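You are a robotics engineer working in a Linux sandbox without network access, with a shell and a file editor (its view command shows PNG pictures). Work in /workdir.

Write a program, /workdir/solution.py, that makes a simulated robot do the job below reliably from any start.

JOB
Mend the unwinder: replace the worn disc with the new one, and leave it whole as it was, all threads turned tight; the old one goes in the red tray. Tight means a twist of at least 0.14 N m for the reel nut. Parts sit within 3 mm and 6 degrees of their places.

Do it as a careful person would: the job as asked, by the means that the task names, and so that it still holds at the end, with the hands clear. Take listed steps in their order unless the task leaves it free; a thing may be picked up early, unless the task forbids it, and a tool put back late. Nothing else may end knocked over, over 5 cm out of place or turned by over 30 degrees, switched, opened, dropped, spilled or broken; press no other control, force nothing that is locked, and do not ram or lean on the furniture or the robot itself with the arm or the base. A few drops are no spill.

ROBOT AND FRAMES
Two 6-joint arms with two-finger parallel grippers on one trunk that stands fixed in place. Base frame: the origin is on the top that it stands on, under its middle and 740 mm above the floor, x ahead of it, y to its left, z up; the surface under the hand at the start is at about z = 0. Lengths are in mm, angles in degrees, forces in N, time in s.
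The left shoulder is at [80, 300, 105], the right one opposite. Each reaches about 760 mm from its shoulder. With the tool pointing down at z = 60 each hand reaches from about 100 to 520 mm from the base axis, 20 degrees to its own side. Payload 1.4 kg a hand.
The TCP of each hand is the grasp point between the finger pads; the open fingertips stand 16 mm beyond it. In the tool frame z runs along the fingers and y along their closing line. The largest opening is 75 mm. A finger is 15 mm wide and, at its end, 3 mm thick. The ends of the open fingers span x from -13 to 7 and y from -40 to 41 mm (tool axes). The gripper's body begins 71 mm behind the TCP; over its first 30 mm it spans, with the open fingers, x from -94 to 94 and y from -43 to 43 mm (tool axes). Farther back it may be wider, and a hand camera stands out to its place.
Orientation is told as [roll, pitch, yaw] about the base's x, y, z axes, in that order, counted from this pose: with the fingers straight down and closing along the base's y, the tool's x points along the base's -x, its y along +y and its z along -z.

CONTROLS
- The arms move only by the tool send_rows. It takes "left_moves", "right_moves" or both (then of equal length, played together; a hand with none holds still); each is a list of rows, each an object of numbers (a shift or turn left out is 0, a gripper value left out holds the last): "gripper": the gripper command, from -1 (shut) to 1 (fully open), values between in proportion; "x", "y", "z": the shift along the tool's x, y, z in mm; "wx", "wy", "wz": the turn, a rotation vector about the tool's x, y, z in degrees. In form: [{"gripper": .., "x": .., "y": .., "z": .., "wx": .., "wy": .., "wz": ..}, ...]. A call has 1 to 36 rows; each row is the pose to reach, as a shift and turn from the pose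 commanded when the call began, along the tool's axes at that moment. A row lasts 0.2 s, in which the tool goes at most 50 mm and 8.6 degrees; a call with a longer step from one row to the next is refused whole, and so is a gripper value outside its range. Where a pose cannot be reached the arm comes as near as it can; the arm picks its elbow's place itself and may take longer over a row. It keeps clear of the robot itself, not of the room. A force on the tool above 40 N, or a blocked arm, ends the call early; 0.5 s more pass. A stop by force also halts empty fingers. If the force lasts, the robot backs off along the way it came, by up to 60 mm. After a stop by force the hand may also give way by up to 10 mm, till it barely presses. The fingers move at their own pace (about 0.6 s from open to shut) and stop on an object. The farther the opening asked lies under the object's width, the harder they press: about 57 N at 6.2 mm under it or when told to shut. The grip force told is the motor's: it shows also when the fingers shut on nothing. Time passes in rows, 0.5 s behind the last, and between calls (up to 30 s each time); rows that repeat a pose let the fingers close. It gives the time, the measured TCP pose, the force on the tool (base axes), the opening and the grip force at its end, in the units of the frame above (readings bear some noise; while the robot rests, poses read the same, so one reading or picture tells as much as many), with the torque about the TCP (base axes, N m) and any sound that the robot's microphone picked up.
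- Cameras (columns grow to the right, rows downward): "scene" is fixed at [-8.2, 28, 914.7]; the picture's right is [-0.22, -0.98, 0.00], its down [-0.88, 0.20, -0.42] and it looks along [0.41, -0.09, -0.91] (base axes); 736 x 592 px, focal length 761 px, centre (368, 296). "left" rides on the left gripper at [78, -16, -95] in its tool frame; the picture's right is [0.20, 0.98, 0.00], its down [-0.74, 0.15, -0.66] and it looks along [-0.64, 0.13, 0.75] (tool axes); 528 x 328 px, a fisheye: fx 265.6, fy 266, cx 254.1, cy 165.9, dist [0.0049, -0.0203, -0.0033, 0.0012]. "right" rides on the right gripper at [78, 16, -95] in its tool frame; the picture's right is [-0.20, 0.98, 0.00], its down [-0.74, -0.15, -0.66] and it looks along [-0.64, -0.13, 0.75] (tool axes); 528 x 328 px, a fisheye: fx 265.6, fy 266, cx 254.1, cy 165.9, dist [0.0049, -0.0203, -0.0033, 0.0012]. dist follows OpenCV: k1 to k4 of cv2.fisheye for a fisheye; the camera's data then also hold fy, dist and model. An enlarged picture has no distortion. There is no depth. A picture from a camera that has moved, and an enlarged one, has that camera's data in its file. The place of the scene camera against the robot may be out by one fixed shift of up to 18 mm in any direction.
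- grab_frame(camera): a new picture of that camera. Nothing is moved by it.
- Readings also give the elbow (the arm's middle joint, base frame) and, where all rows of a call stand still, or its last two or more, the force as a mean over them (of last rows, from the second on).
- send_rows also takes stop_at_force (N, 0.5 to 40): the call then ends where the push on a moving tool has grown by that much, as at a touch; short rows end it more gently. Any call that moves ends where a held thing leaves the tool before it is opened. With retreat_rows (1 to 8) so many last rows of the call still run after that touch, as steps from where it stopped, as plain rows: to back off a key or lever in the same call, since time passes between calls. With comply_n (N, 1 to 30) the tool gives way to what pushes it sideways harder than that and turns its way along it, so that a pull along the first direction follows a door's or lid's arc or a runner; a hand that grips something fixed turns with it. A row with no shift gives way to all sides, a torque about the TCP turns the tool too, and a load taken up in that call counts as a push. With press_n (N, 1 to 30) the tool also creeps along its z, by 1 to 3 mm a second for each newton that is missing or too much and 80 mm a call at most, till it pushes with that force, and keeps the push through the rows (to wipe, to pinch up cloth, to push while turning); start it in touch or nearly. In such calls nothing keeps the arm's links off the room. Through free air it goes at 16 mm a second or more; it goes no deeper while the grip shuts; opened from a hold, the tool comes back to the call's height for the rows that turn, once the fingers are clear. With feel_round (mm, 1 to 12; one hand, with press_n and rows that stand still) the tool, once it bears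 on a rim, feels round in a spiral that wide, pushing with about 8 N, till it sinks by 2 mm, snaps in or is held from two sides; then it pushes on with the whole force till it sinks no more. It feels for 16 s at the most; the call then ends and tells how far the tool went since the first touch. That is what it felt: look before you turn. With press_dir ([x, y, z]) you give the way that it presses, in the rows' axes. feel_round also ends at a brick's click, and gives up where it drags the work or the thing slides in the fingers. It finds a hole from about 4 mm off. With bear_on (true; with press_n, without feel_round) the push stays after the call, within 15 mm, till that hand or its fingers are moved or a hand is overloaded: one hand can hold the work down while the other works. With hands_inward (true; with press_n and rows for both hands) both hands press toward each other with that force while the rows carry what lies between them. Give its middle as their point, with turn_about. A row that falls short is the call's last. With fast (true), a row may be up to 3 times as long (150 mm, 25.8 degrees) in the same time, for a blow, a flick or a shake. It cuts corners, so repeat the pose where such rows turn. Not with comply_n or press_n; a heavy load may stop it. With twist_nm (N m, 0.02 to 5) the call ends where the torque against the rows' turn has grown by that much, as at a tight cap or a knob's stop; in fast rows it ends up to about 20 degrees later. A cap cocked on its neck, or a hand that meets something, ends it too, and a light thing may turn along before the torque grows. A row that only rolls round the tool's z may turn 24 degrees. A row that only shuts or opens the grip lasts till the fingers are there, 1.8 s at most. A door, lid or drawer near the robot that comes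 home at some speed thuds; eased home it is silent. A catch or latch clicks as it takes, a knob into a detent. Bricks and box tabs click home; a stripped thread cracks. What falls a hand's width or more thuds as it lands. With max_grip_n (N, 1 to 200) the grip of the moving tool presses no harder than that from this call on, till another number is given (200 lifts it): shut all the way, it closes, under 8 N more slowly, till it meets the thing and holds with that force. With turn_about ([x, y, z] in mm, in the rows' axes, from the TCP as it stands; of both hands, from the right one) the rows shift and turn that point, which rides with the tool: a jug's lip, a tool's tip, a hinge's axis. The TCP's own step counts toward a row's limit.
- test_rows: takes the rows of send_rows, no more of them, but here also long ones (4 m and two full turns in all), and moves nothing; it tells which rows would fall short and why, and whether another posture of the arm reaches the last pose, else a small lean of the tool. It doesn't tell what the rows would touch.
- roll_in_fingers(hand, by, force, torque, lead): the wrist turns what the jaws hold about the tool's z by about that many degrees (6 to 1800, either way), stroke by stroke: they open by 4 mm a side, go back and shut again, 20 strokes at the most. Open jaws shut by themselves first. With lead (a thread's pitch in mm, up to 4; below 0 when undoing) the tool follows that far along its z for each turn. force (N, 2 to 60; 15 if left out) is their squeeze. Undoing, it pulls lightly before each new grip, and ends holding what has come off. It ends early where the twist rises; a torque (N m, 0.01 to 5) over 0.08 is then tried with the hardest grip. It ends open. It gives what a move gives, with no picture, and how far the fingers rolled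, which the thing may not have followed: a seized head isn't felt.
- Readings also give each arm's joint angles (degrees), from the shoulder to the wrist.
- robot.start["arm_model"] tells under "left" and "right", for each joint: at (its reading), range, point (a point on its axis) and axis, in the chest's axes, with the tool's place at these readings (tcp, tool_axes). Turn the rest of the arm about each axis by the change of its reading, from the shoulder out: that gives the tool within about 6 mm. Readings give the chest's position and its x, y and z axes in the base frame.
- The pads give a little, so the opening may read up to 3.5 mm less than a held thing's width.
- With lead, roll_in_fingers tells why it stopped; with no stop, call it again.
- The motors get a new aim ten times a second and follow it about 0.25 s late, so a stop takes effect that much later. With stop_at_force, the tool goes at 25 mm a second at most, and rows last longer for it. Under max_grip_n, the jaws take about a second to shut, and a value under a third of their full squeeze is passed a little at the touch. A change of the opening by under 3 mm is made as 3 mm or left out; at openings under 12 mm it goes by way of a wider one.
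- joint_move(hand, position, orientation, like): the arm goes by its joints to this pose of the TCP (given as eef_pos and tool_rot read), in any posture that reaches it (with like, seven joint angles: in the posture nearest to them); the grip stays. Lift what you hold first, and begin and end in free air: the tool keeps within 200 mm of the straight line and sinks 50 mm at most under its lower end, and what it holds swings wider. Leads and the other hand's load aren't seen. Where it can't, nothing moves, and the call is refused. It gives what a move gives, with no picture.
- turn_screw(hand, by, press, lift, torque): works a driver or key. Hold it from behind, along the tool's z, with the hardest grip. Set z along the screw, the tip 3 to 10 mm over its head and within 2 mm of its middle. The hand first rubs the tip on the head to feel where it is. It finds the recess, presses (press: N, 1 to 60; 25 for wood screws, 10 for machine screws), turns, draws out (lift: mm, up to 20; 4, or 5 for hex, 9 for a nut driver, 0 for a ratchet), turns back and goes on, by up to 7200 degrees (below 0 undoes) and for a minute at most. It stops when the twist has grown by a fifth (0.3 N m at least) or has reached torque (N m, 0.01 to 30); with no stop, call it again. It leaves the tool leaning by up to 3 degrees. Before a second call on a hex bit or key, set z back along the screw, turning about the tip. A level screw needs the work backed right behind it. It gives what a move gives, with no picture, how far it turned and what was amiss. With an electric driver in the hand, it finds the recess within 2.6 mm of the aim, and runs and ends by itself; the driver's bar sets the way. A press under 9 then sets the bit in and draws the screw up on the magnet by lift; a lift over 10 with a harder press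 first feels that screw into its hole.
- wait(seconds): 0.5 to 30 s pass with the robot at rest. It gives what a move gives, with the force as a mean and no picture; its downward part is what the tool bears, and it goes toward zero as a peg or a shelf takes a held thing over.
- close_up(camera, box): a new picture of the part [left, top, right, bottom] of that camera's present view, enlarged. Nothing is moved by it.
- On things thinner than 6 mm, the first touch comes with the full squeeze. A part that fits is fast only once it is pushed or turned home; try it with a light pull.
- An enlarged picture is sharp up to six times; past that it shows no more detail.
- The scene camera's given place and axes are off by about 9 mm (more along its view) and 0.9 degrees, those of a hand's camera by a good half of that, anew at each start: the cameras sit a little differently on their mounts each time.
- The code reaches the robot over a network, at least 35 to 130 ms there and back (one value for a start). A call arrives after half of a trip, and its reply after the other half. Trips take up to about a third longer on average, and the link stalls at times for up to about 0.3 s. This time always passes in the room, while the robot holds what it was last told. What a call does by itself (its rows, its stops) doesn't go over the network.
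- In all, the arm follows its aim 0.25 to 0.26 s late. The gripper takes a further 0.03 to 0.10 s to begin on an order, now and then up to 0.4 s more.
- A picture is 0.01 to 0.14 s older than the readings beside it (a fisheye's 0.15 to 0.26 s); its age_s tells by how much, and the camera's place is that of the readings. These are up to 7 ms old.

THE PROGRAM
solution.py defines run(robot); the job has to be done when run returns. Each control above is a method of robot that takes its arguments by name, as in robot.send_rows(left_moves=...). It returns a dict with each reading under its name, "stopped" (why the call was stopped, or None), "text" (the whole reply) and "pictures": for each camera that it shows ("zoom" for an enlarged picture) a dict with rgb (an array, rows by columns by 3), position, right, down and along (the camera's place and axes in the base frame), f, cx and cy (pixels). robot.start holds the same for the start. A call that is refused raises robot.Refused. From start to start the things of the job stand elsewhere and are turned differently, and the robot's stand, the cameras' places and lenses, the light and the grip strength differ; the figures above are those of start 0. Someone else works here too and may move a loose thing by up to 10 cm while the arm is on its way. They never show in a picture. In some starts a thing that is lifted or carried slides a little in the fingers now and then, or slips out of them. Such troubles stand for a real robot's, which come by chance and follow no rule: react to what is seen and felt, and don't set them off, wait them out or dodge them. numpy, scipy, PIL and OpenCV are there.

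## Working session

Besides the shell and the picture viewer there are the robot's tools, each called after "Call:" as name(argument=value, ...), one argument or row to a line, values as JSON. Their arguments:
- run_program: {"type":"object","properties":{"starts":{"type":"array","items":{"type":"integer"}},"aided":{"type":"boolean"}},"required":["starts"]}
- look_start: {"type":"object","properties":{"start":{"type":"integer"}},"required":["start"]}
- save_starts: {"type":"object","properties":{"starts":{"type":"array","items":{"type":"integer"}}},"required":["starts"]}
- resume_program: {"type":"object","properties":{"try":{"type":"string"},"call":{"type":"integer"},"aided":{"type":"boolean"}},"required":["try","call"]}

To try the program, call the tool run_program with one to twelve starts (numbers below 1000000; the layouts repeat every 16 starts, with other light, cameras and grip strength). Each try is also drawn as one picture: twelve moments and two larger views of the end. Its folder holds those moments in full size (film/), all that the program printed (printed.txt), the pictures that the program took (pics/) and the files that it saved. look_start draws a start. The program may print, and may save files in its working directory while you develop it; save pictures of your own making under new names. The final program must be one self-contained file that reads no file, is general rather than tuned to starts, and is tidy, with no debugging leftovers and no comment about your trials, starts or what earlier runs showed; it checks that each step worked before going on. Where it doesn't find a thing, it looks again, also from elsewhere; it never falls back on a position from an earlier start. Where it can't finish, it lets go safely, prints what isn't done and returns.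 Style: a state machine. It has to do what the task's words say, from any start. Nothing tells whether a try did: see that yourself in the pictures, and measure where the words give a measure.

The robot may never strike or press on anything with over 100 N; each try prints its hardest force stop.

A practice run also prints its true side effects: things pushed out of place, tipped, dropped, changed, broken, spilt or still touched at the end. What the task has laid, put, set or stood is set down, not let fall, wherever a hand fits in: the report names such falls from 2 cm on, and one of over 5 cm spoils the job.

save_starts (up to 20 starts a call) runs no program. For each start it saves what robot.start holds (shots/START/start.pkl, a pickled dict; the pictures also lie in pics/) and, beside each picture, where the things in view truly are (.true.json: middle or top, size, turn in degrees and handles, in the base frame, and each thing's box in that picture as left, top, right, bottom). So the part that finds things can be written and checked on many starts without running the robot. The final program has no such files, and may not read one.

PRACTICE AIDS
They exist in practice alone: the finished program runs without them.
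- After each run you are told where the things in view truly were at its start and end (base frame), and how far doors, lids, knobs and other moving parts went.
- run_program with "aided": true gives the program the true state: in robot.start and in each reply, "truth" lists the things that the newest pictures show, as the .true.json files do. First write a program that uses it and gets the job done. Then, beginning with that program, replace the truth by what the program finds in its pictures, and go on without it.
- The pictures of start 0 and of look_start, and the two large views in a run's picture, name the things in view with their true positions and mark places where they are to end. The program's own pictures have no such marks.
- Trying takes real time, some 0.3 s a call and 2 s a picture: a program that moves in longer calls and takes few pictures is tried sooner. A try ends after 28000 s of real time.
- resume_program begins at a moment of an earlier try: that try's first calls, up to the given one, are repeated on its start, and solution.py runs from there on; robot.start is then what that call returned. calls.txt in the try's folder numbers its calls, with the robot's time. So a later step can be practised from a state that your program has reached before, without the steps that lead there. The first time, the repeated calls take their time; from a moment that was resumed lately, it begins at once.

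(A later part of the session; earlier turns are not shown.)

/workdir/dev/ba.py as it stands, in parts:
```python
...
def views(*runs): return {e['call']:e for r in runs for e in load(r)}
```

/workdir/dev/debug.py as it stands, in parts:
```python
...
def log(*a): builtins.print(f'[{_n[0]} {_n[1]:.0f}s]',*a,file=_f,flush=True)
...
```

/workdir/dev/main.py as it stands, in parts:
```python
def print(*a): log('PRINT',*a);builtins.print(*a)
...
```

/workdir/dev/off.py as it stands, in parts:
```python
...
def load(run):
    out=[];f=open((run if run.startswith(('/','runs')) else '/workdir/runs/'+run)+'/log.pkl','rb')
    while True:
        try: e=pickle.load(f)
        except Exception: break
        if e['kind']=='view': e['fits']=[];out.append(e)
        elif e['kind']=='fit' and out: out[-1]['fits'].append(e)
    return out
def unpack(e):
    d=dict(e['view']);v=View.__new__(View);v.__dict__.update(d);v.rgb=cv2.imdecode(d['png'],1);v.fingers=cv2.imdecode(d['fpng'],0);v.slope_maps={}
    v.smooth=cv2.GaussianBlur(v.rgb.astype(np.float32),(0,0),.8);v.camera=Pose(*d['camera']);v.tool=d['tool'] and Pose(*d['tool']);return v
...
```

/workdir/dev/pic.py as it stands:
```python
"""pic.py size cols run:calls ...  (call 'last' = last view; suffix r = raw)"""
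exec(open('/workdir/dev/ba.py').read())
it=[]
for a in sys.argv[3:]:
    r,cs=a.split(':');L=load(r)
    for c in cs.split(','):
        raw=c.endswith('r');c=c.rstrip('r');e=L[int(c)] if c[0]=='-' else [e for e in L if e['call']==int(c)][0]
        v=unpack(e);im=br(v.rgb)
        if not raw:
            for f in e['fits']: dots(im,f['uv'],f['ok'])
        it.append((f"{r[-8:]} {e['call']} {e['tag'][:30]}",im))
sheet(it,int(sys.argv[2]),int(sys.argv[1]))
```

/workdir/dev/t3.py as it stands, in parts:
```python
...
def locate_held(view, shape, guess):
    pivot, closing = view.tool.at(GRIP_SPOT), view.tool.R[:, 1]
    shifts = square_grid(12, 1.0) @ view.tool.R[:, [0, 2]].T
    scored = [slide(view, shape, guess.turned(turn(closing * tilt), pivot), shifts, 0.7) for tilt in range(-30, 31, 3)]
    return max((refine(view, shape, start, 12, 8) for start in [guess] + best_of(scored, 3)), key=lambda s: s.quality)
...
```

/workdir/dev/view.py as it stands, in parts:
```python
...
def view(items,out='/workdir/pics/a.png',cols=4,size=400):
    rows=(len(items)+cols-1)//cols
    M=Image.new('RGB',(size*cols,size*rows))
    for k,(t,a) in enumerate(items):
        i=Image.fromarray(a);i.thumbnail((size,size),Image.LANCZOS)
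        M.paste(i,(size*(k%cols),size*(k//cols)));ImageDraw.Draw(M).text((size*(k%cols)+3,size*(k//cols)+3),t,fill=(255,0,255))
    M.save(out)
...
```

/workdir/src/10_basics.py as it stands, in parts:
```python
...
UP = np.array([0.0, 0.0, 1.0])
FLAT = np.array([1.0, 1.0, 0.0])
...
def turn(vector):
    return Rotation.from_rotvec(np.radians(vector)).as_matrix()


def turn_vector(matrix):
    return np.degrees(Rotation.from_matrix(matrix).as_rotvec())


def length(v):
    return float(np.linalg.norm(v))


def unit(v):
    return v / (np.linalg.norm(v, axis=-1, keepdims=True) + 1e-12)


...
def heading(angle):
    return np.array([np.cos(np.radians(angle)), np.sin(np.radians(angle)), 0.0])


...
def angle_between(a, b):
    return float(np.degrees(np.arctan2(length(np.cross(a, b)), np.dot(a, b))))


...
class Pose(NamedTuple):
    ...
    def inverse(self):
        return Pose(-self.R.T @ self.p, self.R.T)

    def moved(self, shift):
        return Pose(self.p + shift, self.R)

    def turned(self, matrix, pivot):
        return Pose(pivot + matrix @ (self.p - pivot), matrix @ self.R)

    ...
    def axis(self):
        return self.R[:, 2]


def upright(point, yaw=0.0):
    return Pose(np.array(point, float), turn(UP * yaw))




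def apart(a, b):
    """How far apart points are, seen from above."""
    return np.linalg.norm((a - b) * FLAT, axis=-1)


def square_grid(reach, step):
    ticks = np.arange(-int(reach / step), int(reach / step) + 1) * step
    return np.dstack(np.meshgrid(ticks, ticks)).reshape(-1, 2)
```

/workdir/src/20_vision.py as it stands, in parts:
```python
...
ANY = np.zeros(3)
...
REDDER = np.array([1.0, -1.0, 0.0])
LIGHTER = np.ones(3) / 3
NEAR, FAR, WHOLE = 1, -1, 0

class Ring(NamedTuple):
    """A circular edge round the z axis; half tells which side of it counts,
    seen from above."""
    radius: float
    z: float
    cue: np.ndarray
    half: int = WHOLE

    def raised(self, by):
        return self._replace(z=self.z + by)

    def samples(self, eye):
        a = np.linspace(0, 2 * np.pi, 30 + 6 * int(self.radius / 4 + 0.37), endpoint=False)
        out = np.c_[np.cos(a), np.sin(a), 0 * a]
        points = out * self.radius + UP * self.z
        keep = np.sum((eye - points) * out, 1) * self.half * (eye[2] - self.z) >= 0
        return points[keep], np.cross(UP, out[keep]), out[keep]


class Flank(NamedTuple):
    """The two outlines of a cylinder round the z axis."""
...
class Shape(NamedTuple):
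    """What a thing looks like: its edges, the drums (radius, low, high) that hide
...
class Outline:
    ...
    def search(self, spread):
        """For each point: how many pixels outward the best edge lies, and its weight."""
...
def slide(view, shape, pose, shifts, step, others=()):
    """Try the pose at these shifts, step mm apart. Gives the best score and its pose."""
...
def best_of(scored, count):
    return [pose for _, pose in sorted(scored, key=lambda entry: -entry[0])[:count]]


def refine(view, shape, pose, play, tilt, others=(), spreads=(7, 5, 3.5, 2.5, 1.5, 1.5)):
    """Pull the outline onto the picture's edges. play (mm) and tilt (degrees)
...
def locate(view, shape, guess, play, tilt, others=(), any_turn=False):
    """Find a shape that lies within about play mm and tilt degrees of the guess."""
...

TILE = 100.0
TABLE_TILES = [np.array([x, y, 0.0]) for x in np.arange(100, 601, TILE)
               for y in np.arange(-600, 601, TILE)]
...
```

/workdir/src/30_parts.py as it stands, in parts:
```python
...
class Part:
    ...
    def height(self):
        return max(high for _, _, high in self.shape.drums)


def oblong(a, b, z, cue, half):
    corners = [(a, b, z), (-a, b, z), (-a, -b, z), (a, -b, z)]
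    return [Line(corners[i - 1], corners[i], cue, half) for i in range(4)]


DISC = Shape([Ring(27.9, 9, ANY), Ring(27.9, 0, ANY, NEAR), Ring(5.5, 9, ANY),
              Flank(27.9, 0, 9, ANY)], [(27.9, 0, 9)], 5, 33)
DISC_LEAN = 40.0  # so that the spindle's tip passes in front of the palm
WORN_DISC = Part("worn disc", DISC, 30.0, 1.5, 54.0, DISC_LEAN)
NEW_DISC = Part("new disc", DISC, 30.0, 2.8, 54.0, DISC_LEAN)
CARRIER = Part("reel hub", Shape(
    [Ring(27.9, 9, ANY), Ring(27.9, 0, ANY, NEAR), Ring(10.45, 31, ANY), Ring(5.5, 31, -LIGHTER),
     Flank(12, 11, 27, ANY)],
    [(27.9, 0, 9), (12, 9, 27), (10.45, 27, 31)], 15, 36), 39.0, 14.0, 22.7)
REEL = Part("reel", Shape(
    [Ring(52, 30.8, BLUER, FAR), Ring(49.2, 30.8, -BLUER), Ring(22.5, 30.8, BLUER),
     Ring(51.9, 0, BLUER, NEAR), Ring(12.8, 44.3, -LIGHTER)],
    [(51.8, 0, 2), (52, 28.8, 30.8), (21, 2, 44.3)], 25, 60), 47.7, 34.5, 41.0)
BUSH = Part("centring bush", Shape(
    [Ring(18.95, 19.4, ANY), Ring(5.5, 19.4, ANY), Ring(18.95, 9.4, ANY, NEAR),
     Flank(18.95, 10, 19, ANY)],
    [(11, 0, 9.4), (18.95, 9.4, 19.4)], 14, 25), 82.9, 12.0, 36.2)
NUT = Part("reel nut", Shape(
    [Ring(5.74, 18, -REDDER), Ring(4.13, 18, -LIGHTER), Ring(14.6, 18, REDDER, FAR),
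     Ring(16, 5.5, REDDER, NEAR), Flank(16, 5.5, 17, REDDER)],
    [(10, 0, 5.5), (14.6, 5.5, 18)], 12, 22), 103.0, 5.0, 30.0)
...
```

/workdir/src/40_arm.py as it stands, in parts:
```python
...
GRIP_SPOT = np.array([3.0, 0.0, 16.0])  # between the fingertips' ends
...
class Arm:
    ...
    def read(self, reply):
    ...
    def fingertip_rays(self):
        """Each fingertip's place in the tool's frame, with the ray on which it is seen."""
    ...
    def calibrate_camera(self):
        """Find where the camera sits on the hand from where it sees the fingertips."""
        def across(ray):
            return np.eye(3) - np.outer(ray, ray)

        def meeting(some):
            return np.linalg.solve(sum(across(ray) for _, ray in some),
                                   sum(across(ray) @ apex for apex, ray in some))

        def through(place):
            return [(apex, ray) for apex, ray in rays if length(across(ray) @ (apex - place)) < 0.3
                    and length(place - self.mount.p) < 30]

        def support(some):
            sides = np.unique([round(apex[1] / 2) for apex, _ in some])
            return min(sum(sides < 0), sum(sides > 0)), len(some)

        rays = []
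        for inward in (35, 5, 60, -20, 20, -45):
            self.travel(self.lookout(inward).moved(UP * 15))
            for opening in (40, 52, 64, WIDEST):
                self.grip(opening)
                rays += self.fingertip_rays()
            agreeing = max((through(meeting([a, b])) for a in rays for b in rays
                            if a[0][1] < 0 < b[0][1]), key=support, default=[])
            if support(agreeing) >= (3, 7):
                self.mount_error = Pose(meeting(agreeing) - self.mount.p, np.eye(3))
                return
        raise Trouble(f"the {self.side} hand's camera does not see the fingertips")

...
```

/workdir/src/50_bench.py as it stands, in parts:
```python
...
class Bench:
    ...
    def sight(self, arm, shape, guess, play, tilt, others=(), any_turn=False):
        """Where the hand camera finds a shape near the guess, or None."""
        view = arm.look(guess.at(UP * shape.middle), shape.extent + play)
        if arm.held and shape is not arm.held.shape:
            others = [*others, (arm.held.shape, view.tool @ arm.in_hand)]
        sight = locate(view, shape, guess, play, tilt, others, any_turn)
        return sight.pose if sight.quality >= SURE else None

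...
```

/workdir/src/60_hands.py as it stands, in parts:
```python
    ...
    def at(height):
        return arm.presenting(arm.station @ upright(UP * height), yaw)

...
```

```bash
cd /workdir && for r in runs/017*; do echo "== $r"; grep -E "PRINT|TROUBLE|TEXT|DROP" $r/log.txt | grep -v "'heard: thud'\] None" | cut -c1-110; grep -A1 "HAND " $r/log.txt | grep TRUE | sed -E 's/^\[([0-9]+) [0-9]+s\] +TRUE/\1/; s/\] \[[^]]*\] yaw/] yaw/; s/\.0//g; s/\[[0-9-]+, [0-9]+\]$//' | tr '\n' ';'; echo; done
```

```text
== runs/017_start1
[233 365s] TROUBLE the worn disc is not to be seen on the spindle
[245 378s] TROUBLE the reel hub is not to be seen on the spindle
[263 401s] DROP reel True [299.1 103.9   0. ]
[266 405s]   TEXT send_rows ['heard: thud, thud'] None
[316 484s] TROUBLE the unwinder is not where it was seen
[375 586s] TROUBLE the unwinder is not where it was seen
[394 618s] DROP new disc False [220.6  70.8   0. ]
435 new disc [223, 73, 23] yaw 18 tilt 0 ;443 reel hub [289, 98, 55] yaw -117 tilt 0 ;451 string reel [388, 188, 23] yaw 20 tilt 177 ;459 centring bush [505, 215, 10] yaw -113 tilt 0 ;467 reel nut [436, 611, 15] yaw 117 tilt 179 ;474 worn disc [289, 98, 35] yaw -117 tilt 0 ;
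== runs/017_start11
[220 341s] TROUBLE the worn disc is not to be seen on the spindle
[233 354s] TROUBLE the reel hub is not to be seen on the spindle
[251 378s] DROP reel True [196.4 -99.4   0. ]
[254 380s]   TEXT send_rows ['heard: thud, thud'] None
[271 400s] TROUBLE the right arm does not reach that far
[274 411s] TROUBLE the right arm does not reach that far
[294 443s] DROP new disc False [220.6  70.5   0. ]
336 new disc [39, 77, 5] yaw -128 tilt 180 ;344 reel hub [178, -97, 55] yaw -94 tilt 0 ;352 string reel [286, -140, 23] yaw 175 tilt 177 ;360 centring bush [345, -226, 10] yaw 5 tilt 180 ;368 reel nut [455, -461, 9] yaw 73 tilt 0 ;376 worn disc [179, -97, 35] yaw -94 tilt 0 ;
== runs/017_start13
[214 328s] TROUBLE the worn disc is not to be seen on the spindle
[226 339s] TROUBLE the reel hub is not to be seen on the spindle
[246 367s] DROP reel True [212.7 -77.5   0. ]
[277 402s] TROUBLE the unwinder is not to be seen
[307 452s] TROUBLE the unwinder is not to be seen
[328 500s] DROP new disc True [220.7  70.6   0. ]
368 new disc [196, 70, 5] yaw -22 tilt 0 ;376 reel hub [201, -72, 55] yaw -124 tilt 0 ;384 string reel [201, -73, 70] yaw -148 tilt 0 ;393 centring bush [399, 126, 16] yaw 35 tilt 155 ;401 reel nut [242, -255, 9] yaw 77 tilt 180 ;
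== runs/017_start15
[113 92s] PRINT Trouble: the right hand's camera does not see the fingertips

== runs/017_start2
[224 355s] TROUBLE the worn disc is not to be seen on the spindle
[236 368s] TROUBLE the reel hub is not to be seen on the spindle
[255 392s] DROP reel True [315.4  89.6   0. ]
[258 396s]   TEXT send_rows ['heard: thud, thud'] None
[324 507s] TROUBLE the unwinder is not where it was seen
[392 620s] TROUBLE the unwinder is not where it was seen
[411 650s] DROP new disc False [220.5  70.8   0. ]
452 new disc [386, 304, 21] yaw 109 tilt 0 ;460 reel hub [292, 83, 55] yaw -147 tilt 0 ;468 string reel [376, 186, 22] yaw 74 tilt 180 ;476 centring bush [437, 264, 18] yaw 136 tilt 0 ;484 reel nut [295, 274, 9] yaw 78 tilt 180 ;492 worn disc [293, 83, 35] yaw -148 tilt 0 ;
== runs/017_start4
[82 68s] PRINT Trouble: the left hand's camera does not see the fingertips

== runs/017_start6
[213 345s] TROUBLE the worn disc is not to be seen on the spindle
[225 358s] TROUBLE the reel hub is not to be seen on the spindle
[243 383s] DROP reel False [150.9   4.2   0. ]
[275 423s] TROUBLE the unwinder is not to be seen
[305 479s] TROUBLE the unwinder is not to be seen
[325 527s] DROP new disc False [220.5  70.7   0. ]
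367 new disc [72, 170, 25] yaw -170 tilt 57 ;376 reel hub [250, -78, 55] yaw -53 tilt 0 ;384 string reel [148, 13, 22] yaw -23 tilt 0 ;392 centring bush [149, 13, 45] yaw -19 tilt 0 ;400 reel nut [216, 303, 15] yaw -37 tilt 90 ;408 worn disc [250, -78, 35] yaw -53 tilt 0 ;
== runs/017_start9
[258 375s] TROUBLE the worn disc is not to be seen on the spindle
[271 388s] TROUBLE the reel hub is not to be seen on the spindle
[290 417s] DROP reel False [308.4 274.4   0. ]
[293 420s]   TEXT send_rows ['heard: thud, thud'] None
[321 454s] TROUBLE the unwinder is not to be seen
[376 548s] TROUBLE the unwinder is not where it was seen
[395 585s] DROP new disc True [220.6  70.6   0. ]
436 new disc [224, 72, 23] yaw 31 tilt 0 ;444 reel hub [262, 119, 55] yaw -102 tilt 0 ;452 string reel [309, 265, 22] yaw -64 tilt 0 ;460 centring bush [319, 253, 58] yaw -146 tilt 60 ;468 reel nut [128, 209, 9] yaw 39 tilt 180 ;476 worn disc [263, 118, 35] yaw -102 tilt 0 ;
```

```bash
cd /workdir && grep -h HAND2 runs/017_start{1,11,13,2,6,9}/log.txt | grep -E "reel|bush" | grep -v hub| cut -c2-4 | tr '\n' ' '; python3 dev/pic.py 390 4 017_start1:455r,467r 017_start11:364r 017_start13:397r,405r 017_start2:472r 017_start6:404r 017_start9:464r; cp pics/a.png pics/b.png; python3 dev/off.py 017_start4 | cut -c1-150;  python3 dev/pic.py 300 5 017_start4:-1,-5,-10,-15,-21 017_start15:-1,-5,-10,-15,-21
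```

```text
455 463 471 356 364 372 388 397 405 472 480 488 388 396 404 456 464 472 8 l fingertip_rays<calibra | 11 l fingertip_rays<calibra | 14 l fingertip_rays<calibra | 17 l fingertip_rays<calibra | 21 l fingertip_rays<calibra | 2
```

View /workdir/pics/b.png

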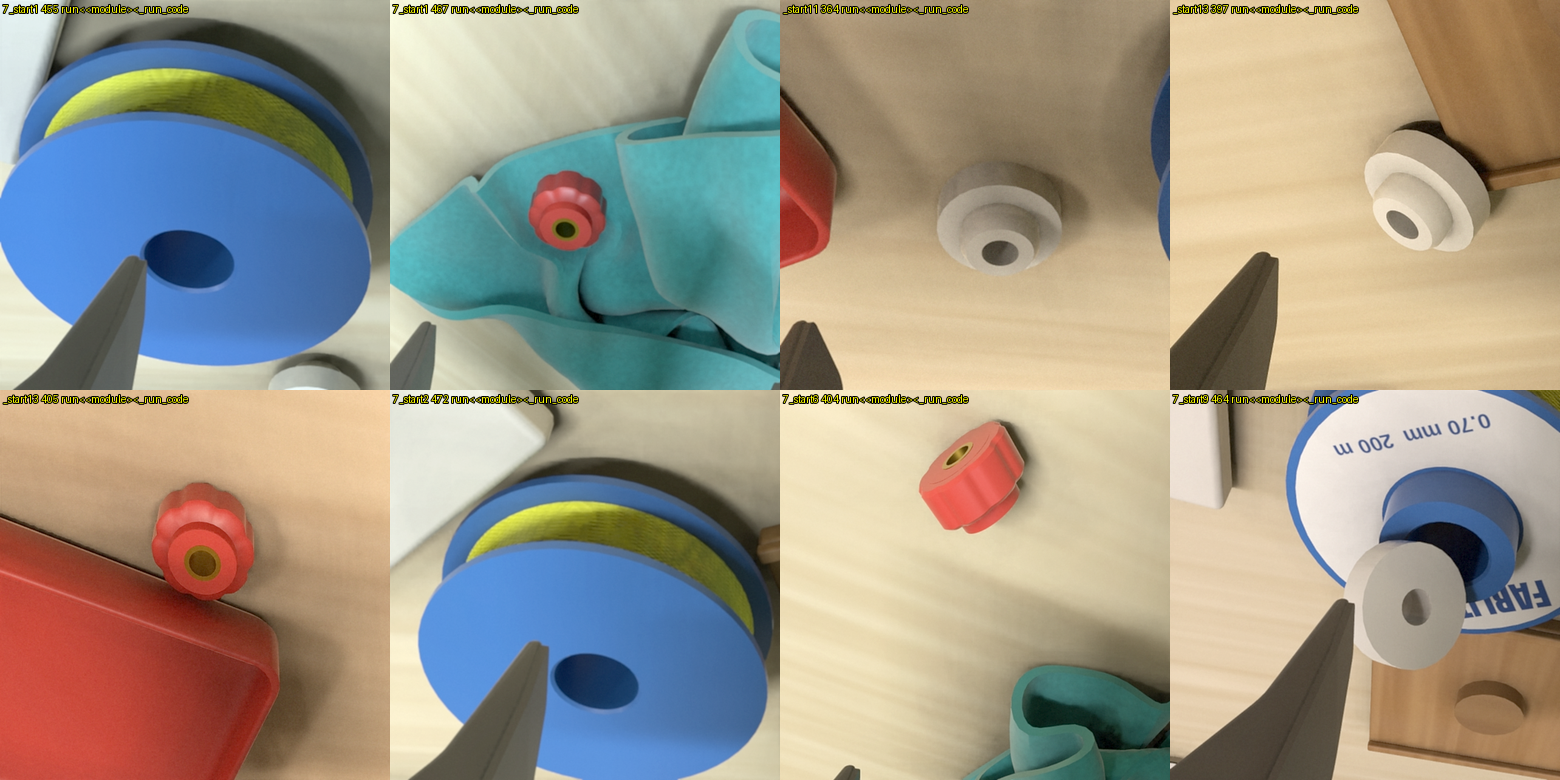

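View /workdir/pics/a.png

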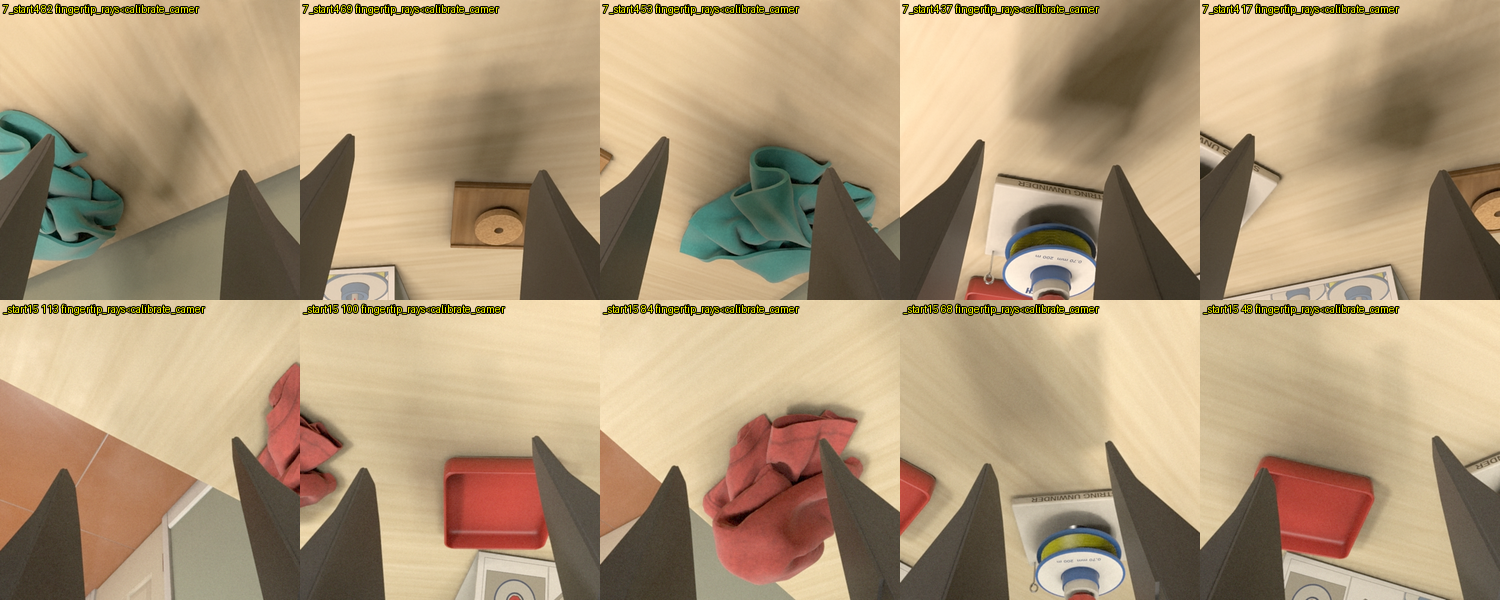

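```bash
cd /workdir && cat > dev/t4.py <<'E'
exec(open('/workdir/dev/ba.py').read())
class F(Arm):
    def __init__(s): pass
    pose=property(lambda s:s.v.tool)
    def look(s,*a): return s.v
def get(run,side):
    rays=[]
    for e in load(run):
        if e['tag'].startswith('fingertip') and e['side']==side:
            a=F();a.v=unpack(e);a.opening=e['w'];rays+=a.fingertip_rays();m=a.v.tool.inverse()@a.v.camera
    return (rays,m) if rays else (None,None)
D={}
for run in sorted(glob.glob('runs/01[57]*')):
    for side in('left','right'):
        rays,m=get(run,side)
        if not rays: continue
        D[run,side]=rays,tuple(m)
        A=np.array([r[0] for r in rays]);R=np.array([r[1] for r in rays])
        def res(x): return np.cross(A-m.p-x[:3],R@turn(x[3:]).T)
        x=least_squares(lambda x:np.r_[res(x).ravel()/.1,x[:3]/8,x[3:]/.5],np.zeros(6),loss='soft_l1').x
        r=np.linalg.norm(res(x),axis=1)
        cal=[l for l in open(run+'/log.txt') if '  cal ' in l]
        print(run[5:],side[0],len(r),x,'res',np.round(np.percentile(r,[50,85,100]),2))
pickle.dump(D,open('dev/rays.pkl','wb'))
E
python3 dev/t4.py; grep -h "  cal " runs/017_start{1,2,6,9}/log.txt | awk 'NR%5==0' | sed -E 's/ +/ /g' | cut -c1-150
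```

```text
015_start10 l 8 [ 8.82 -2.92  1.85  0.    0.05 -0.07] res [0.11 0.17 0.22]
015_start10 r 8 [ 0.94  2.84 -6.47  0.11 -0.02 -0.23] res [0.11 0.16 0.19]
015_start12 l 8 [ 2.91  3.16  1.05 -0.24  0.03  0.07] res [0.1  0.16 0.33]
015_start12 r 16 [-7.85  0.94  1.07 -0.05  0.98  0.13] res [ 0.14  0.47 16.93]
015_start14 l 16 [ 1.47 11.25  1.72  3.87 -0.14  2.55] res [ 0.2  10.59 15.74]
015_start14 r 8 [ 6.55 -0.44 -1.85  0.01  0.03  0.09] res [0.09 0.15 0.17]
015_start3 l 24 [-2.51  4.05  5.73  1.35  0.16  1.24] res [ 0.39 13.12 17.81]
015_start3 r 8 [11.34  5.09 -9.97  0.45  0.24 -0.02] res [ 0.1   0.3  16.07]
015_start5 l 16 [-51.48  26.81 -30.45  10.16  27.6    4.61] res [ 6.4  18.7  21.05]
015_start5 r 16 [-60.61   7.95 -27.08   0.15  29.28   0.5 ] res [ 0.13 21.36 26.12]
015_start7 l 16 [-0.92  4.44  2.77  0.19 -0.14  0.14] res [ 0.27  8.64 14.66]
015_start7 r 16 [2.03 3.92 3.7  0.26 0.16 0.85] res [ 0.09  0.14 11.76]
017_start1 l 8 [10.35 -3.44 -8.42 -0.66  0.16 -0.41] res [ 0.09  0.17 18.73]
017_start1 r 16 [-2.85 -3.11 -3.24  0.15  0.65  0.33] res [ 0.12  4.37 21.1 ]
017_start11 l 16 [-71.46 -17.95 109.85 -60.52  10.87 -32.52] res [ 2.42  4.93 10.57]
017_start11 r 8 [ 1.66 -0.69 -4.12 -0.03 -0.01  0.12] res [0.09 0.12 0.13]
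017_start13 l 16 [-5.55 -0.19  5.1  -0.05  0.11 -0.56] res [ 0.29  0.44 13.2 ]
017_start13 r 8 [-4.15 -3.04  7.02 -0.04  0.01 -0.14] res [0.11 0.19 0.64]
017_start15 l 16 [-41.34  -6.09 -26.79  -0.76  21.97  -2.4 ] res [ 2.52 14.88 15.93]
017_start15 r 48 [-0.82  1.3  -3.77 -0.41  0.57  0.48] res [ 0.09  0.79 17.94]
017_start2 l 8 [ 0.85 -4.07 -1.93 -0.19 -0.    0.17] res [0.08 0.11 0.23]
017_start2 r 8 [ 1.45 -1.9   2.66  0.13  0.02  0.24] res [0.11 0.14 0.16]
017_start4 l 48 [-64.12   3.11 -10.2    0.68  28.84  -0.43] res [ 0.1   0.61 18.05]
017_start6 l 8 [ 2.19 -1.85  0.92 -0.51  0.21 -0.3 ] res [ 0.08  0.23 14.93]
017_start6 r 16 [ 13.46   4.64 -14.19   0.95   0.17   0.7 ] res [ 0.13  0.31 23.1 ]
017_start9 l 24 [-67.51  -4.91 -25.77  -1.02  31.59   0.2 ] res [ 0.2  13.92 19.77]
017_start9 r 24 [ 0.81 -7.95  8.93 -0.67 -0.3   0.19] res [ 0.11  0.17 13.11]
[71 88s] cal [ 0.4 0.8 -0.8 1.5 1.4 -3.4] [288.2 96.7 0. ] [ 0.2 0.1 -0.2] [ 0.3 -0.7 -0.2]
[90 124s] cal [ 0.8 -0. -0.1 -0.2 -0.4 0.3] [288.8 93.8 0. ] [-0. -0. -0.2] [-0.1 0.1 0. ]
[56 75s] cal [ 1. 0.4 -0.8 -2.2 3. -4. ] [303.8 80. 0. ] [ 0.3 0.1 -0.1] [ 0.2 0.1 -0.2]
[75 111s] cal [ 0.2 -0.1 -0.4 -3. 0. 1. ] [307.2 81.2 0. ] [ 0.1 -0.2 -0.2] [-0.1 0.1 0.2]
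[69 90s] cal [ 0.3 0.9 -1.1 -3.9 1.2 -0.7] [272.6 -78.1 0. ] [ 0. -0. -0.1] [0. 0.3 0.1]
[89 127s] cal [-0.5 -0.1 0.7 1.6 2.3 -0.4] [248.2 -84.6 0. ] [ 0. 0.2 -0.2] [ 0.1 -0. -0.3]
[109 120s] cal [-0.5 1.2 -0.3 2.4 -0.9 -4.6] [255.2 116.9 0. ] [-0.3 -0.1 -0.1] [-0. 0.5 0. ]
[128 157s] cal [ 0.5 -0.2 0.4 -1.3 1. -2.9] [267.3 120.1 0. ] [ 0.1 -0.2 -0.2] [-0.3 0. 0.2]
```

```bash
cd /workdir && cat > dev/t5.py <<'E'
exec(open('/workdir/dev/ba.py').read())
D=pickle.load(open('dev/rays.pkl','rb'))
for key in [('runs/017_start4','left'),('runs/017_start15','right'),('runs/015_start5','left'),('runs/017_start2','left')]:
    rays,m=D[key];m=Pose(*m);print(key)
    for sg in(-1,1):
        out=[]
        for a,r in rays:
            if a[1]*sg>0:
                hit=m.p+r*(a[2]-m.p[2])/r[2];out.append(f'{a[1]:.0f}:{hit[0]-a[0]:.1f},{hit[1]-a[1]:.1f}')
        print(' '.join(out[:16]))
E
python3 dev/t5.py
```

```text
('runs/017_start4', 'left')
-21:1.7,-2.8 -27:1.7,-3.1 -33:1.8,-3.5 -39:1.7,-4.0 -21:1.7,-2.8 -27:1.7,-3.1 -33:1.8,-3.5 -39:1.7,-4.0 -21:1.8,-2.8 -27:1.7,-3.1 -33:1.8,-3.6 -39:1.7,-4.0 -21:1.7,-2.8 -27:1.7,-3.1 -33:1.6,-3.5 -39:1.7,-4.0
21:1.0,1.3 27:1.0,1.6 33:0.8,2.2 39:0.7,2.7 21:1.0,1.3 27:1.0,1.6 33:0.8,2.2 39:0.7,2.7 21:1.0,1.2 27:1.0,1.6 33:0.8,2.2 39:0.6,2.8 21:1.2,1.7 27:5.7,-17.1 33:5.0,-17.6 39:4.3,-18.0
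('runs/017_start15', 'right')
-21:-3.0,10.6 -27:1.4,-0.2 -33:1.0,-0.2 -39:0.9,-0.2 -21:1.1,-0.7 -27:-0.5,2.1 -33:9.1,4.6 -39:-4.4,16.6 -21:1.2,-0.7 -27:1.1,-0.4 -33:1.0,-0.2 -39:0.8,-0.2 -21:1.2,-0.6 -27:1.1,-0.4 -33:1.0,-0.3 -39:0.9,-0.3
21:1.8,-1.5 27:1.8,-1.7 33:1.9,-1.9 39:1.8,-2.1 21:1.7,-1.6 27:1.8,-1.7 33:2.1,-1.3 39:2.6,-2.7 21:1.9,-1.5 27:1.8,-1.7 33:1.9,-1.9 39:1.9,-2.0 21:1.7,-1.6 27:1.8,-1.7 33:1.8,-2.4 39:1.9,-2.1
('runs/015_start5', 'left')
-21:-8.5,1.8 -27:5.3,17.0 -33:0.0,16.9 -39:-8.7,14.2 -21:-8.6,1.7 -27:-8.6,2.0 -33:-8.7,2.1 -39:-8.8,2.4
21:-13.7,-11.5 27:-8.6,0.5 33:-8.8,0.6 39:-8.8,0.5 21:15.2,-1.2 27:5.8,-12.0 33:5.3,-17.0 39:12.1,-8.1
('runs/017_start2', 'left')
-21:0.5,3.8 -27:0.3,4.0 -33:0.3,4.1 -39:0.3,4.3
21:0.7,3.4 27:0.6,3.1 33:0.7,2.9 39:0.6,2.7
```

```bash
cd /workdir && python3 - <<'E'
import re
def sub(f,a,b):
    s=open(f).read();assert s.count(a)==1,(f,a,s.count(a));open(f,'w').write(s.replace(a,b))
f='src/20_vision.py'
sub(f,"NEAR, FAR, WHOLE = 1, -1, 0","NEAR, FAR, WHOLE, UNDER = 1, -1, 0, None")
sub(f,'''    """A circular edge round the z axis; half tells which side of it counts,
    seen from above."""''','''    """A circular edge round the z axis; half tells which side of it counts,
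    seen from above, or that it counts from below only."""''')
sub(f,'''        keep = np.sum((eye - points) * out, 1) * self.half * (eye[2] - self.z) >= 0
''','''        if self.half is UNDER:
            keep = eye[2] < points[:, 2]
        else:
            keep = np.sum((eye - points) * out, 1) * self.half * (eye[2] - self.z) >= 0
''')
sub(f,'''TILE = 100.0
''','''def locate_held(view, shape, guess, pivot):
    """Find a shape between the fingers, where it may have slid, and tipped about the pivot."""
    sights = [refine(view, shape, guess, 12, 8)]
    if sights[0].quality < 0.9:
        shifts = square_grid(12, 1.0) @ view.tool.R[:, [0, 2]].T
        tipped = [guess.turned(turn(view.tool.R[:, 1] * tilt), pivot) for tilt in range(-39, 40, 3)]
        scored = [slide(view, shape, pose, shifts, 0.7) for pose in tipped]
        sights += [refine(view, shape, start, 12, 8) for start in best_of(scored, 3)]
    return max(sights, key=lambda sight: sight.quality)


def comb(view, shape, postures, reach, others=()):
    """Sights, the best first, of a shape within reach of where these postures put it."""
    step = shape.extent / 10
    shifts = square_grid(reach, step) @ np.eye(3)[:2]
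    scored = [slide(view, shape, pose, shifts, step, others) for pose in postures]
    sights = []
    for pose in best_of(scored, 8):
        middle = pose.at(UP * shape.middle)
        near = square_grid(2 * step, step / 3) @ view.camera.R[:, :2].T
        tips = square_grid(14, 7) @ pose.R[:, :2].T
        scored = [slide(view, shape, pose.turned(turn(tip), middle), near, step / 2, others)
                  for tip in tips]
        sights.append(locate(view, shape, best_of(scored, 1)[0], 15, 15, others))
    return sorted(sights, key=lambda sight: -sight.quality)


TILE = 100.0
''')
f='src/30_parts.py'
sub(f,'''        return max(high for _, _, high in self.shape.drums)
''','''        return max(high for _, _, high in self.shape.drums)

    def middle(self, place):
        return place.at(UP * self.shape.middle)

    def foot(self, place):
        """The point under the part's middle, level with its lowest edge."""
        cos = place.axis[2]
        lowest = min(z * cos - radius * np.sqrt(max(1 - cos ** 2, 0))
                     for radius, *ends in self.shape.drums for z in ends)
        return self.middle(place) * FLAT + UP * (place.p[2] + lowest)

    def postures(self, point):
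        """All ways, some 25 degrees apart, in which the part may lie on that point."""
        places = []
        for tilt in np.arange(0, 181, 22.5):
            count = max(1, round(15 * np.sin(np.radians(tilt))))
            places += [Pose(point, turn(tilt * heading(360 * i / count))) for i in range(count)]
        return [place.moved(point - self.foot(place)) for place in places]
''')
sub(f,"              Flank(27.9, 0, 9, ANY)], [(27.9, 0, 9)], 5, 33)","              Flank(27.9, 0, 9, ANY), *DISC_UNDERSIDE], [(27.9, 0, 9)], 5, 33)")
sub(f,"DISC = Shape(","DISC_UNDERSIDE = [Ring(27.9, 0, ANY, UNDER), Ring(5.5, 0, ANY, UNDER)]\nDISC = Shape(")
sub(f,"     Flank(12, 11, 27, ANY)],","     Flank(12, 11, 27, ANY), *DISC_UNDERSIDE],")
sub(f,"Ring(12.8, 44.3, -LIGHTER)],","Ring(12.8, 44.3, -LIGHTER), Ring(51.9, 0, ANY, UNDER),\n     Ring(12.8, 0, -LIGHTER, UNDER)],")
sub(f,"     Flank(18.95, 10, 19, ANY)],","     Flank(18.95, 10, 19, ANY), Ring(10.3, 0, ANY, UNDER), Ring(5.5, 0, -LIGHTER, UNDER)],")
sub(f,"Flank(16, 5.5, 17, REDDER)],","Flank(16, 5.5, 17, REDDER), Ring(10, 0, ANY, UNDER),\n     Ring(5.74, 0, -REDDER, UNDER), Ring(4.13, 0, -LIGHTER, UNDER)],")
f='src/40_arm.py'
s=open(f).read();a=s.index("        def across(ray):");b=s.index("        def support(some):")
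s=s[:a]+'''        line_of_sight = unit(GRIP_SPOT - self.mount.p)

        def equations(apex, ray):
            """How the ray's miss depends on the camera's shift and roll, and that miss."""
            across, way = np.eye(3) - np.outer(ray, ray), apex - self.mount.p
            return across @ np.c_[np.eye(3), np.radians(np.cross(line_of_sight, way)), way]

        def meeting(some):
            rows = np.concatenate([equations(*entry) for entry in some])
            return np.linalg.lstsq(rows[:, :4], rows[:, 4], rcond=None)[0]

        def through(error):
            plausible = length(error[:3]) < 30 and abs(error[3]) < 2.5
            return [entry for entry in rays
                    if plausible and length(equations(*entry) @ np.r_[error, -1]) < 0.3]

'''+s[b:]
open(f,'w').write(s)
sub(f,'''                self.mount_error = Pose(meeting(agreeing) - self.mount.p, np.eye(3))
''','''                *shift, roll = meeting(agreeing)
                self.mount_error = upright(shift).turned(turn(line_of_sight * roll),
                                                         self.mount.p + shift)
''')
open('dev/ed.py','w').write('''def sub(f,a,b):
    f='/workdir/src/'+[n for n in __import__('os').listdir('/workdir/src') if n.startswith(str(f))][0]
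    s=open(f).read();assert s.count(a)==1,(f,a,s.count(a));open(f,'w').write(s.replace(a,b))
def span(f,a,b,new):
    """replace from the start of a up to (not including) b"""
    f='/workdir/src/'+[n for n in __import__('os').listdir('/workdir/src') if n.startswith(str(f))][0]
    s=open(f).read();assert s.count(a)==1,(f,a,s.count(a));i=s.index(a);j=s.index(b,i+1) if b else len(s);open(f,'w').write(s[:i]+new+s[j:])
''')
E
cat > dev/t5.py <<'E'
exec(open('/workdir/dev/ba.py').read())
D=pickle.load(open('dev/rays.pkl','rb'))
class F(Arm):
    def __init__(s,rays,m): s.r=list(rays);s.mount=Pose(*m);s.side=''
    def travel(s,*a): pass
    def lookout(s,*a): return s.mount
    def grip(s,*a): pass
    def fingertip_rays(s): o=s.r[:2];s.r=s.r[2:];return o
out=[]
for k,(r,m) in D.items():
    a=F(r,m)
    try: a.calibrate_camera();out.append(f'{len(r)-len(a.r)}/{len(r)}:{length(turn_vector(a.mount_error.R)):.1f}')
    except Trouble: out.append(str(k))
print(*out)
E
python3 dev/t5.py
cat > dev/t6.py <<'E'
exec(open('/workdir/dev/ba.py').read())
names={'new disc':NEW_DISC,'string reel':REEL,'centring bush':BUSH,'reel nut':NUT,'reel hub':CARRIER,'worn disc':WORN_DISC}
out=[];rng=np.random.default_rng(0)
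for run in sorted(glob.glob('runs/'+sys.argv[1]+'*')):
    V=views(run)
    for c,n in re.findall(r'\[(\d+) \d+s\] HAND2? (.*)',open(run+'/log.txt').read()):
        e=V[int(c)];T=e['truth'].get(n);part=names[n]
        if not T or not re.search(sys.argv[2],n) or ('unwinder base' in e['truth'] and apart(np.array(T['centre']),np.array(e['truth']['unwinder base']['centre']))<5): continue
        v=unpack(e);p=np.array(T['centre']);t=time.time();S=comb(v,part.shape,part.postures((p+rng.uniform(-30,30,3))*FLAT),70);s=S[0]
        print(run[14:],c,n[-4:],f'q {s.quality:.2f} tilt {angle_between(s.pose.axis,UP):.0f}/{T["tilt"]}',(s.pose.at(UP*part.height/2)-p).round().astype(int),f'{time.time()-t:.0f}s',end=' | ',flush=True)
        out.append((run,int(c),n,tuple(s.pose),s.quality))
pickle.dump(out,open('dev/comb.pkl','wb'))
E
python3 dev/t6.py 017 'new|string|bush|nut'
```

```text
8/8:0.1 8/8:0.3 8/8:0.2 16/16:0.2 16/16:0.2 8/8:0.1 24/24:0.4 8/8:0.3 16/16:0.1 16/16:0.4 16/16:0.0 16/16:0.6 8/8:0.1 16/16:0.1 16/16:0.0 8/8:0.1 8/16:0.4 8/8:0.2 16/16:0.4 8/48:0.6 8/8:0.2 8/8:0.1 8/48:0.6 8/8:0.0 16/16:0.0 16/24:0.5 16/24:0.6
1 435 disc q 0.97 tilt 180/0 [-3 -3  1] 2s | 1 439 disc q 0.96 tilt 180/0 [-1 -2  0] 2s | 1 451 reel q 0.75 tilt 177/177 [-1 -4  0] 2s | 1 455 reel q 0.69 tilt 177/177 [-2 -4  0] 2s | 1 459 bush q 0.99 tilt 0/0 [-1 -6  0] 3s | 1 463 bush q 0.99 tilt 0/0 [-1 -7 -1] 3s | 1 467  nut q 0.63 tilt 11/179 [ 9 -5 -6] 3s | 1 471  nut q 0.67 tilt 177/179 [ 6 -6  0] 3s | 11 336 disc q 0.98 tilt 180/180 [5 0 2] 2s | 11 340 disc q 0.98 tilt 0/180 [ 6 -1  1] 2s | 11 352 reel q 0.73 tilt 178/177 [7 3 0] 2s | 11 356 reel q 0.65 tilt 177/177 [9 5 0] 2s | 11 360 bush q 0.82 tilt 180/180 [ 9  4 -1] 3s | 11 364 bush q 0.90 tilt 179/180 [10  6 -2] 3s | 11 368  nut q 0.82 tilt 1/0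 [14  5 -5] 3s | 11 372  nut q 0.87 tilt 1/0 [15  6 -3] 3s | 13 368 disc q 0.97 tilt 180/0 [-1  4  1] 2s | 13 372 disc q 0.98 tilt 180/0 [0 5 0] 2s | 13 393 bush q 0.96 tilt 154/155 [-1 10 -2] 3s | 13 397 bush q 0.93 tilt 154/155 [ 0 12 -3] 2s | 13 401  nut q 0.74 tilt 7/180 [-1 -2 -1] 3s | 13 405  nut q 0.66 tilt 177/180 [-1 -3  4] 3s | 2 452 disc q 0.86 tilt 67/0 [-42   4 -17] 2s | 2 456 disc q 0.79 tilt 141/0 [35 32  4] 2s | 2 468 reel q 0.77 tilt 179/180 [13 -1  0] 2s | 2 472 reel q 0.63 tilt 180/180 [14 -1 -1] 2s | 2 476 bush q 0.98 tilt 0/0 [13 -1  0] 3s | 2 480 bush q 0.97 tilt 0/0 [13 -1 -1] 3s | 2 484  nut q 0.62 tilt 12/180 [14 -2 -5] 4s | 2 488  nut q 0.63 tilt 177/180 [10 -1  3] 3s | 6 367 disc q 0.54 tilt 93/57 [-14 -51 -23] 2s | 6 371 disc q 0.00 tilt 20/57 [20 31 -6] 0s | 6 384 reel q 0.78 tilt 180/0 [ 24   0 -13] 2s | 6 388 reel q 0.65 tilt 90/0 [26 12 33] 2s | 6 392 bush q 0.64 tilt 113/0 [  2  49 -17] 3s | 6 396 bush q 0.85 tilt 0/0 [25  1  0] 3s | 6 400  nut q 0.83 tilt 91/90 [19  4 -2] 3s | 6 404  nut q 0.00 tilt 20/90 [-31  11   9] 0s | 9 436 disc q 0.98 tilt 180/0 [4 1 2] 2s | 9 440 disc q 0.98 tilt 180/0 [4 3 1] 2s | 9 452 reel q 0.64 tilt 178/0 [  2   4 -15] 3s | 9 456 reel q 0.56 tilt 178/0 [  4   5 -16] 2s | 9 460 bush q 0.93 tilt 59/60 [1 2 0] 3s | 9 464 bush q 0.91 tilt 73/60 [-15 -51 -54] 3s | 9 468  nut q 0.80 tilt 8/180 [ 3  4 10] 3s | 9 472  nut q 0.00 tilt 20/180 [-6 19 15] 0s | 
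```

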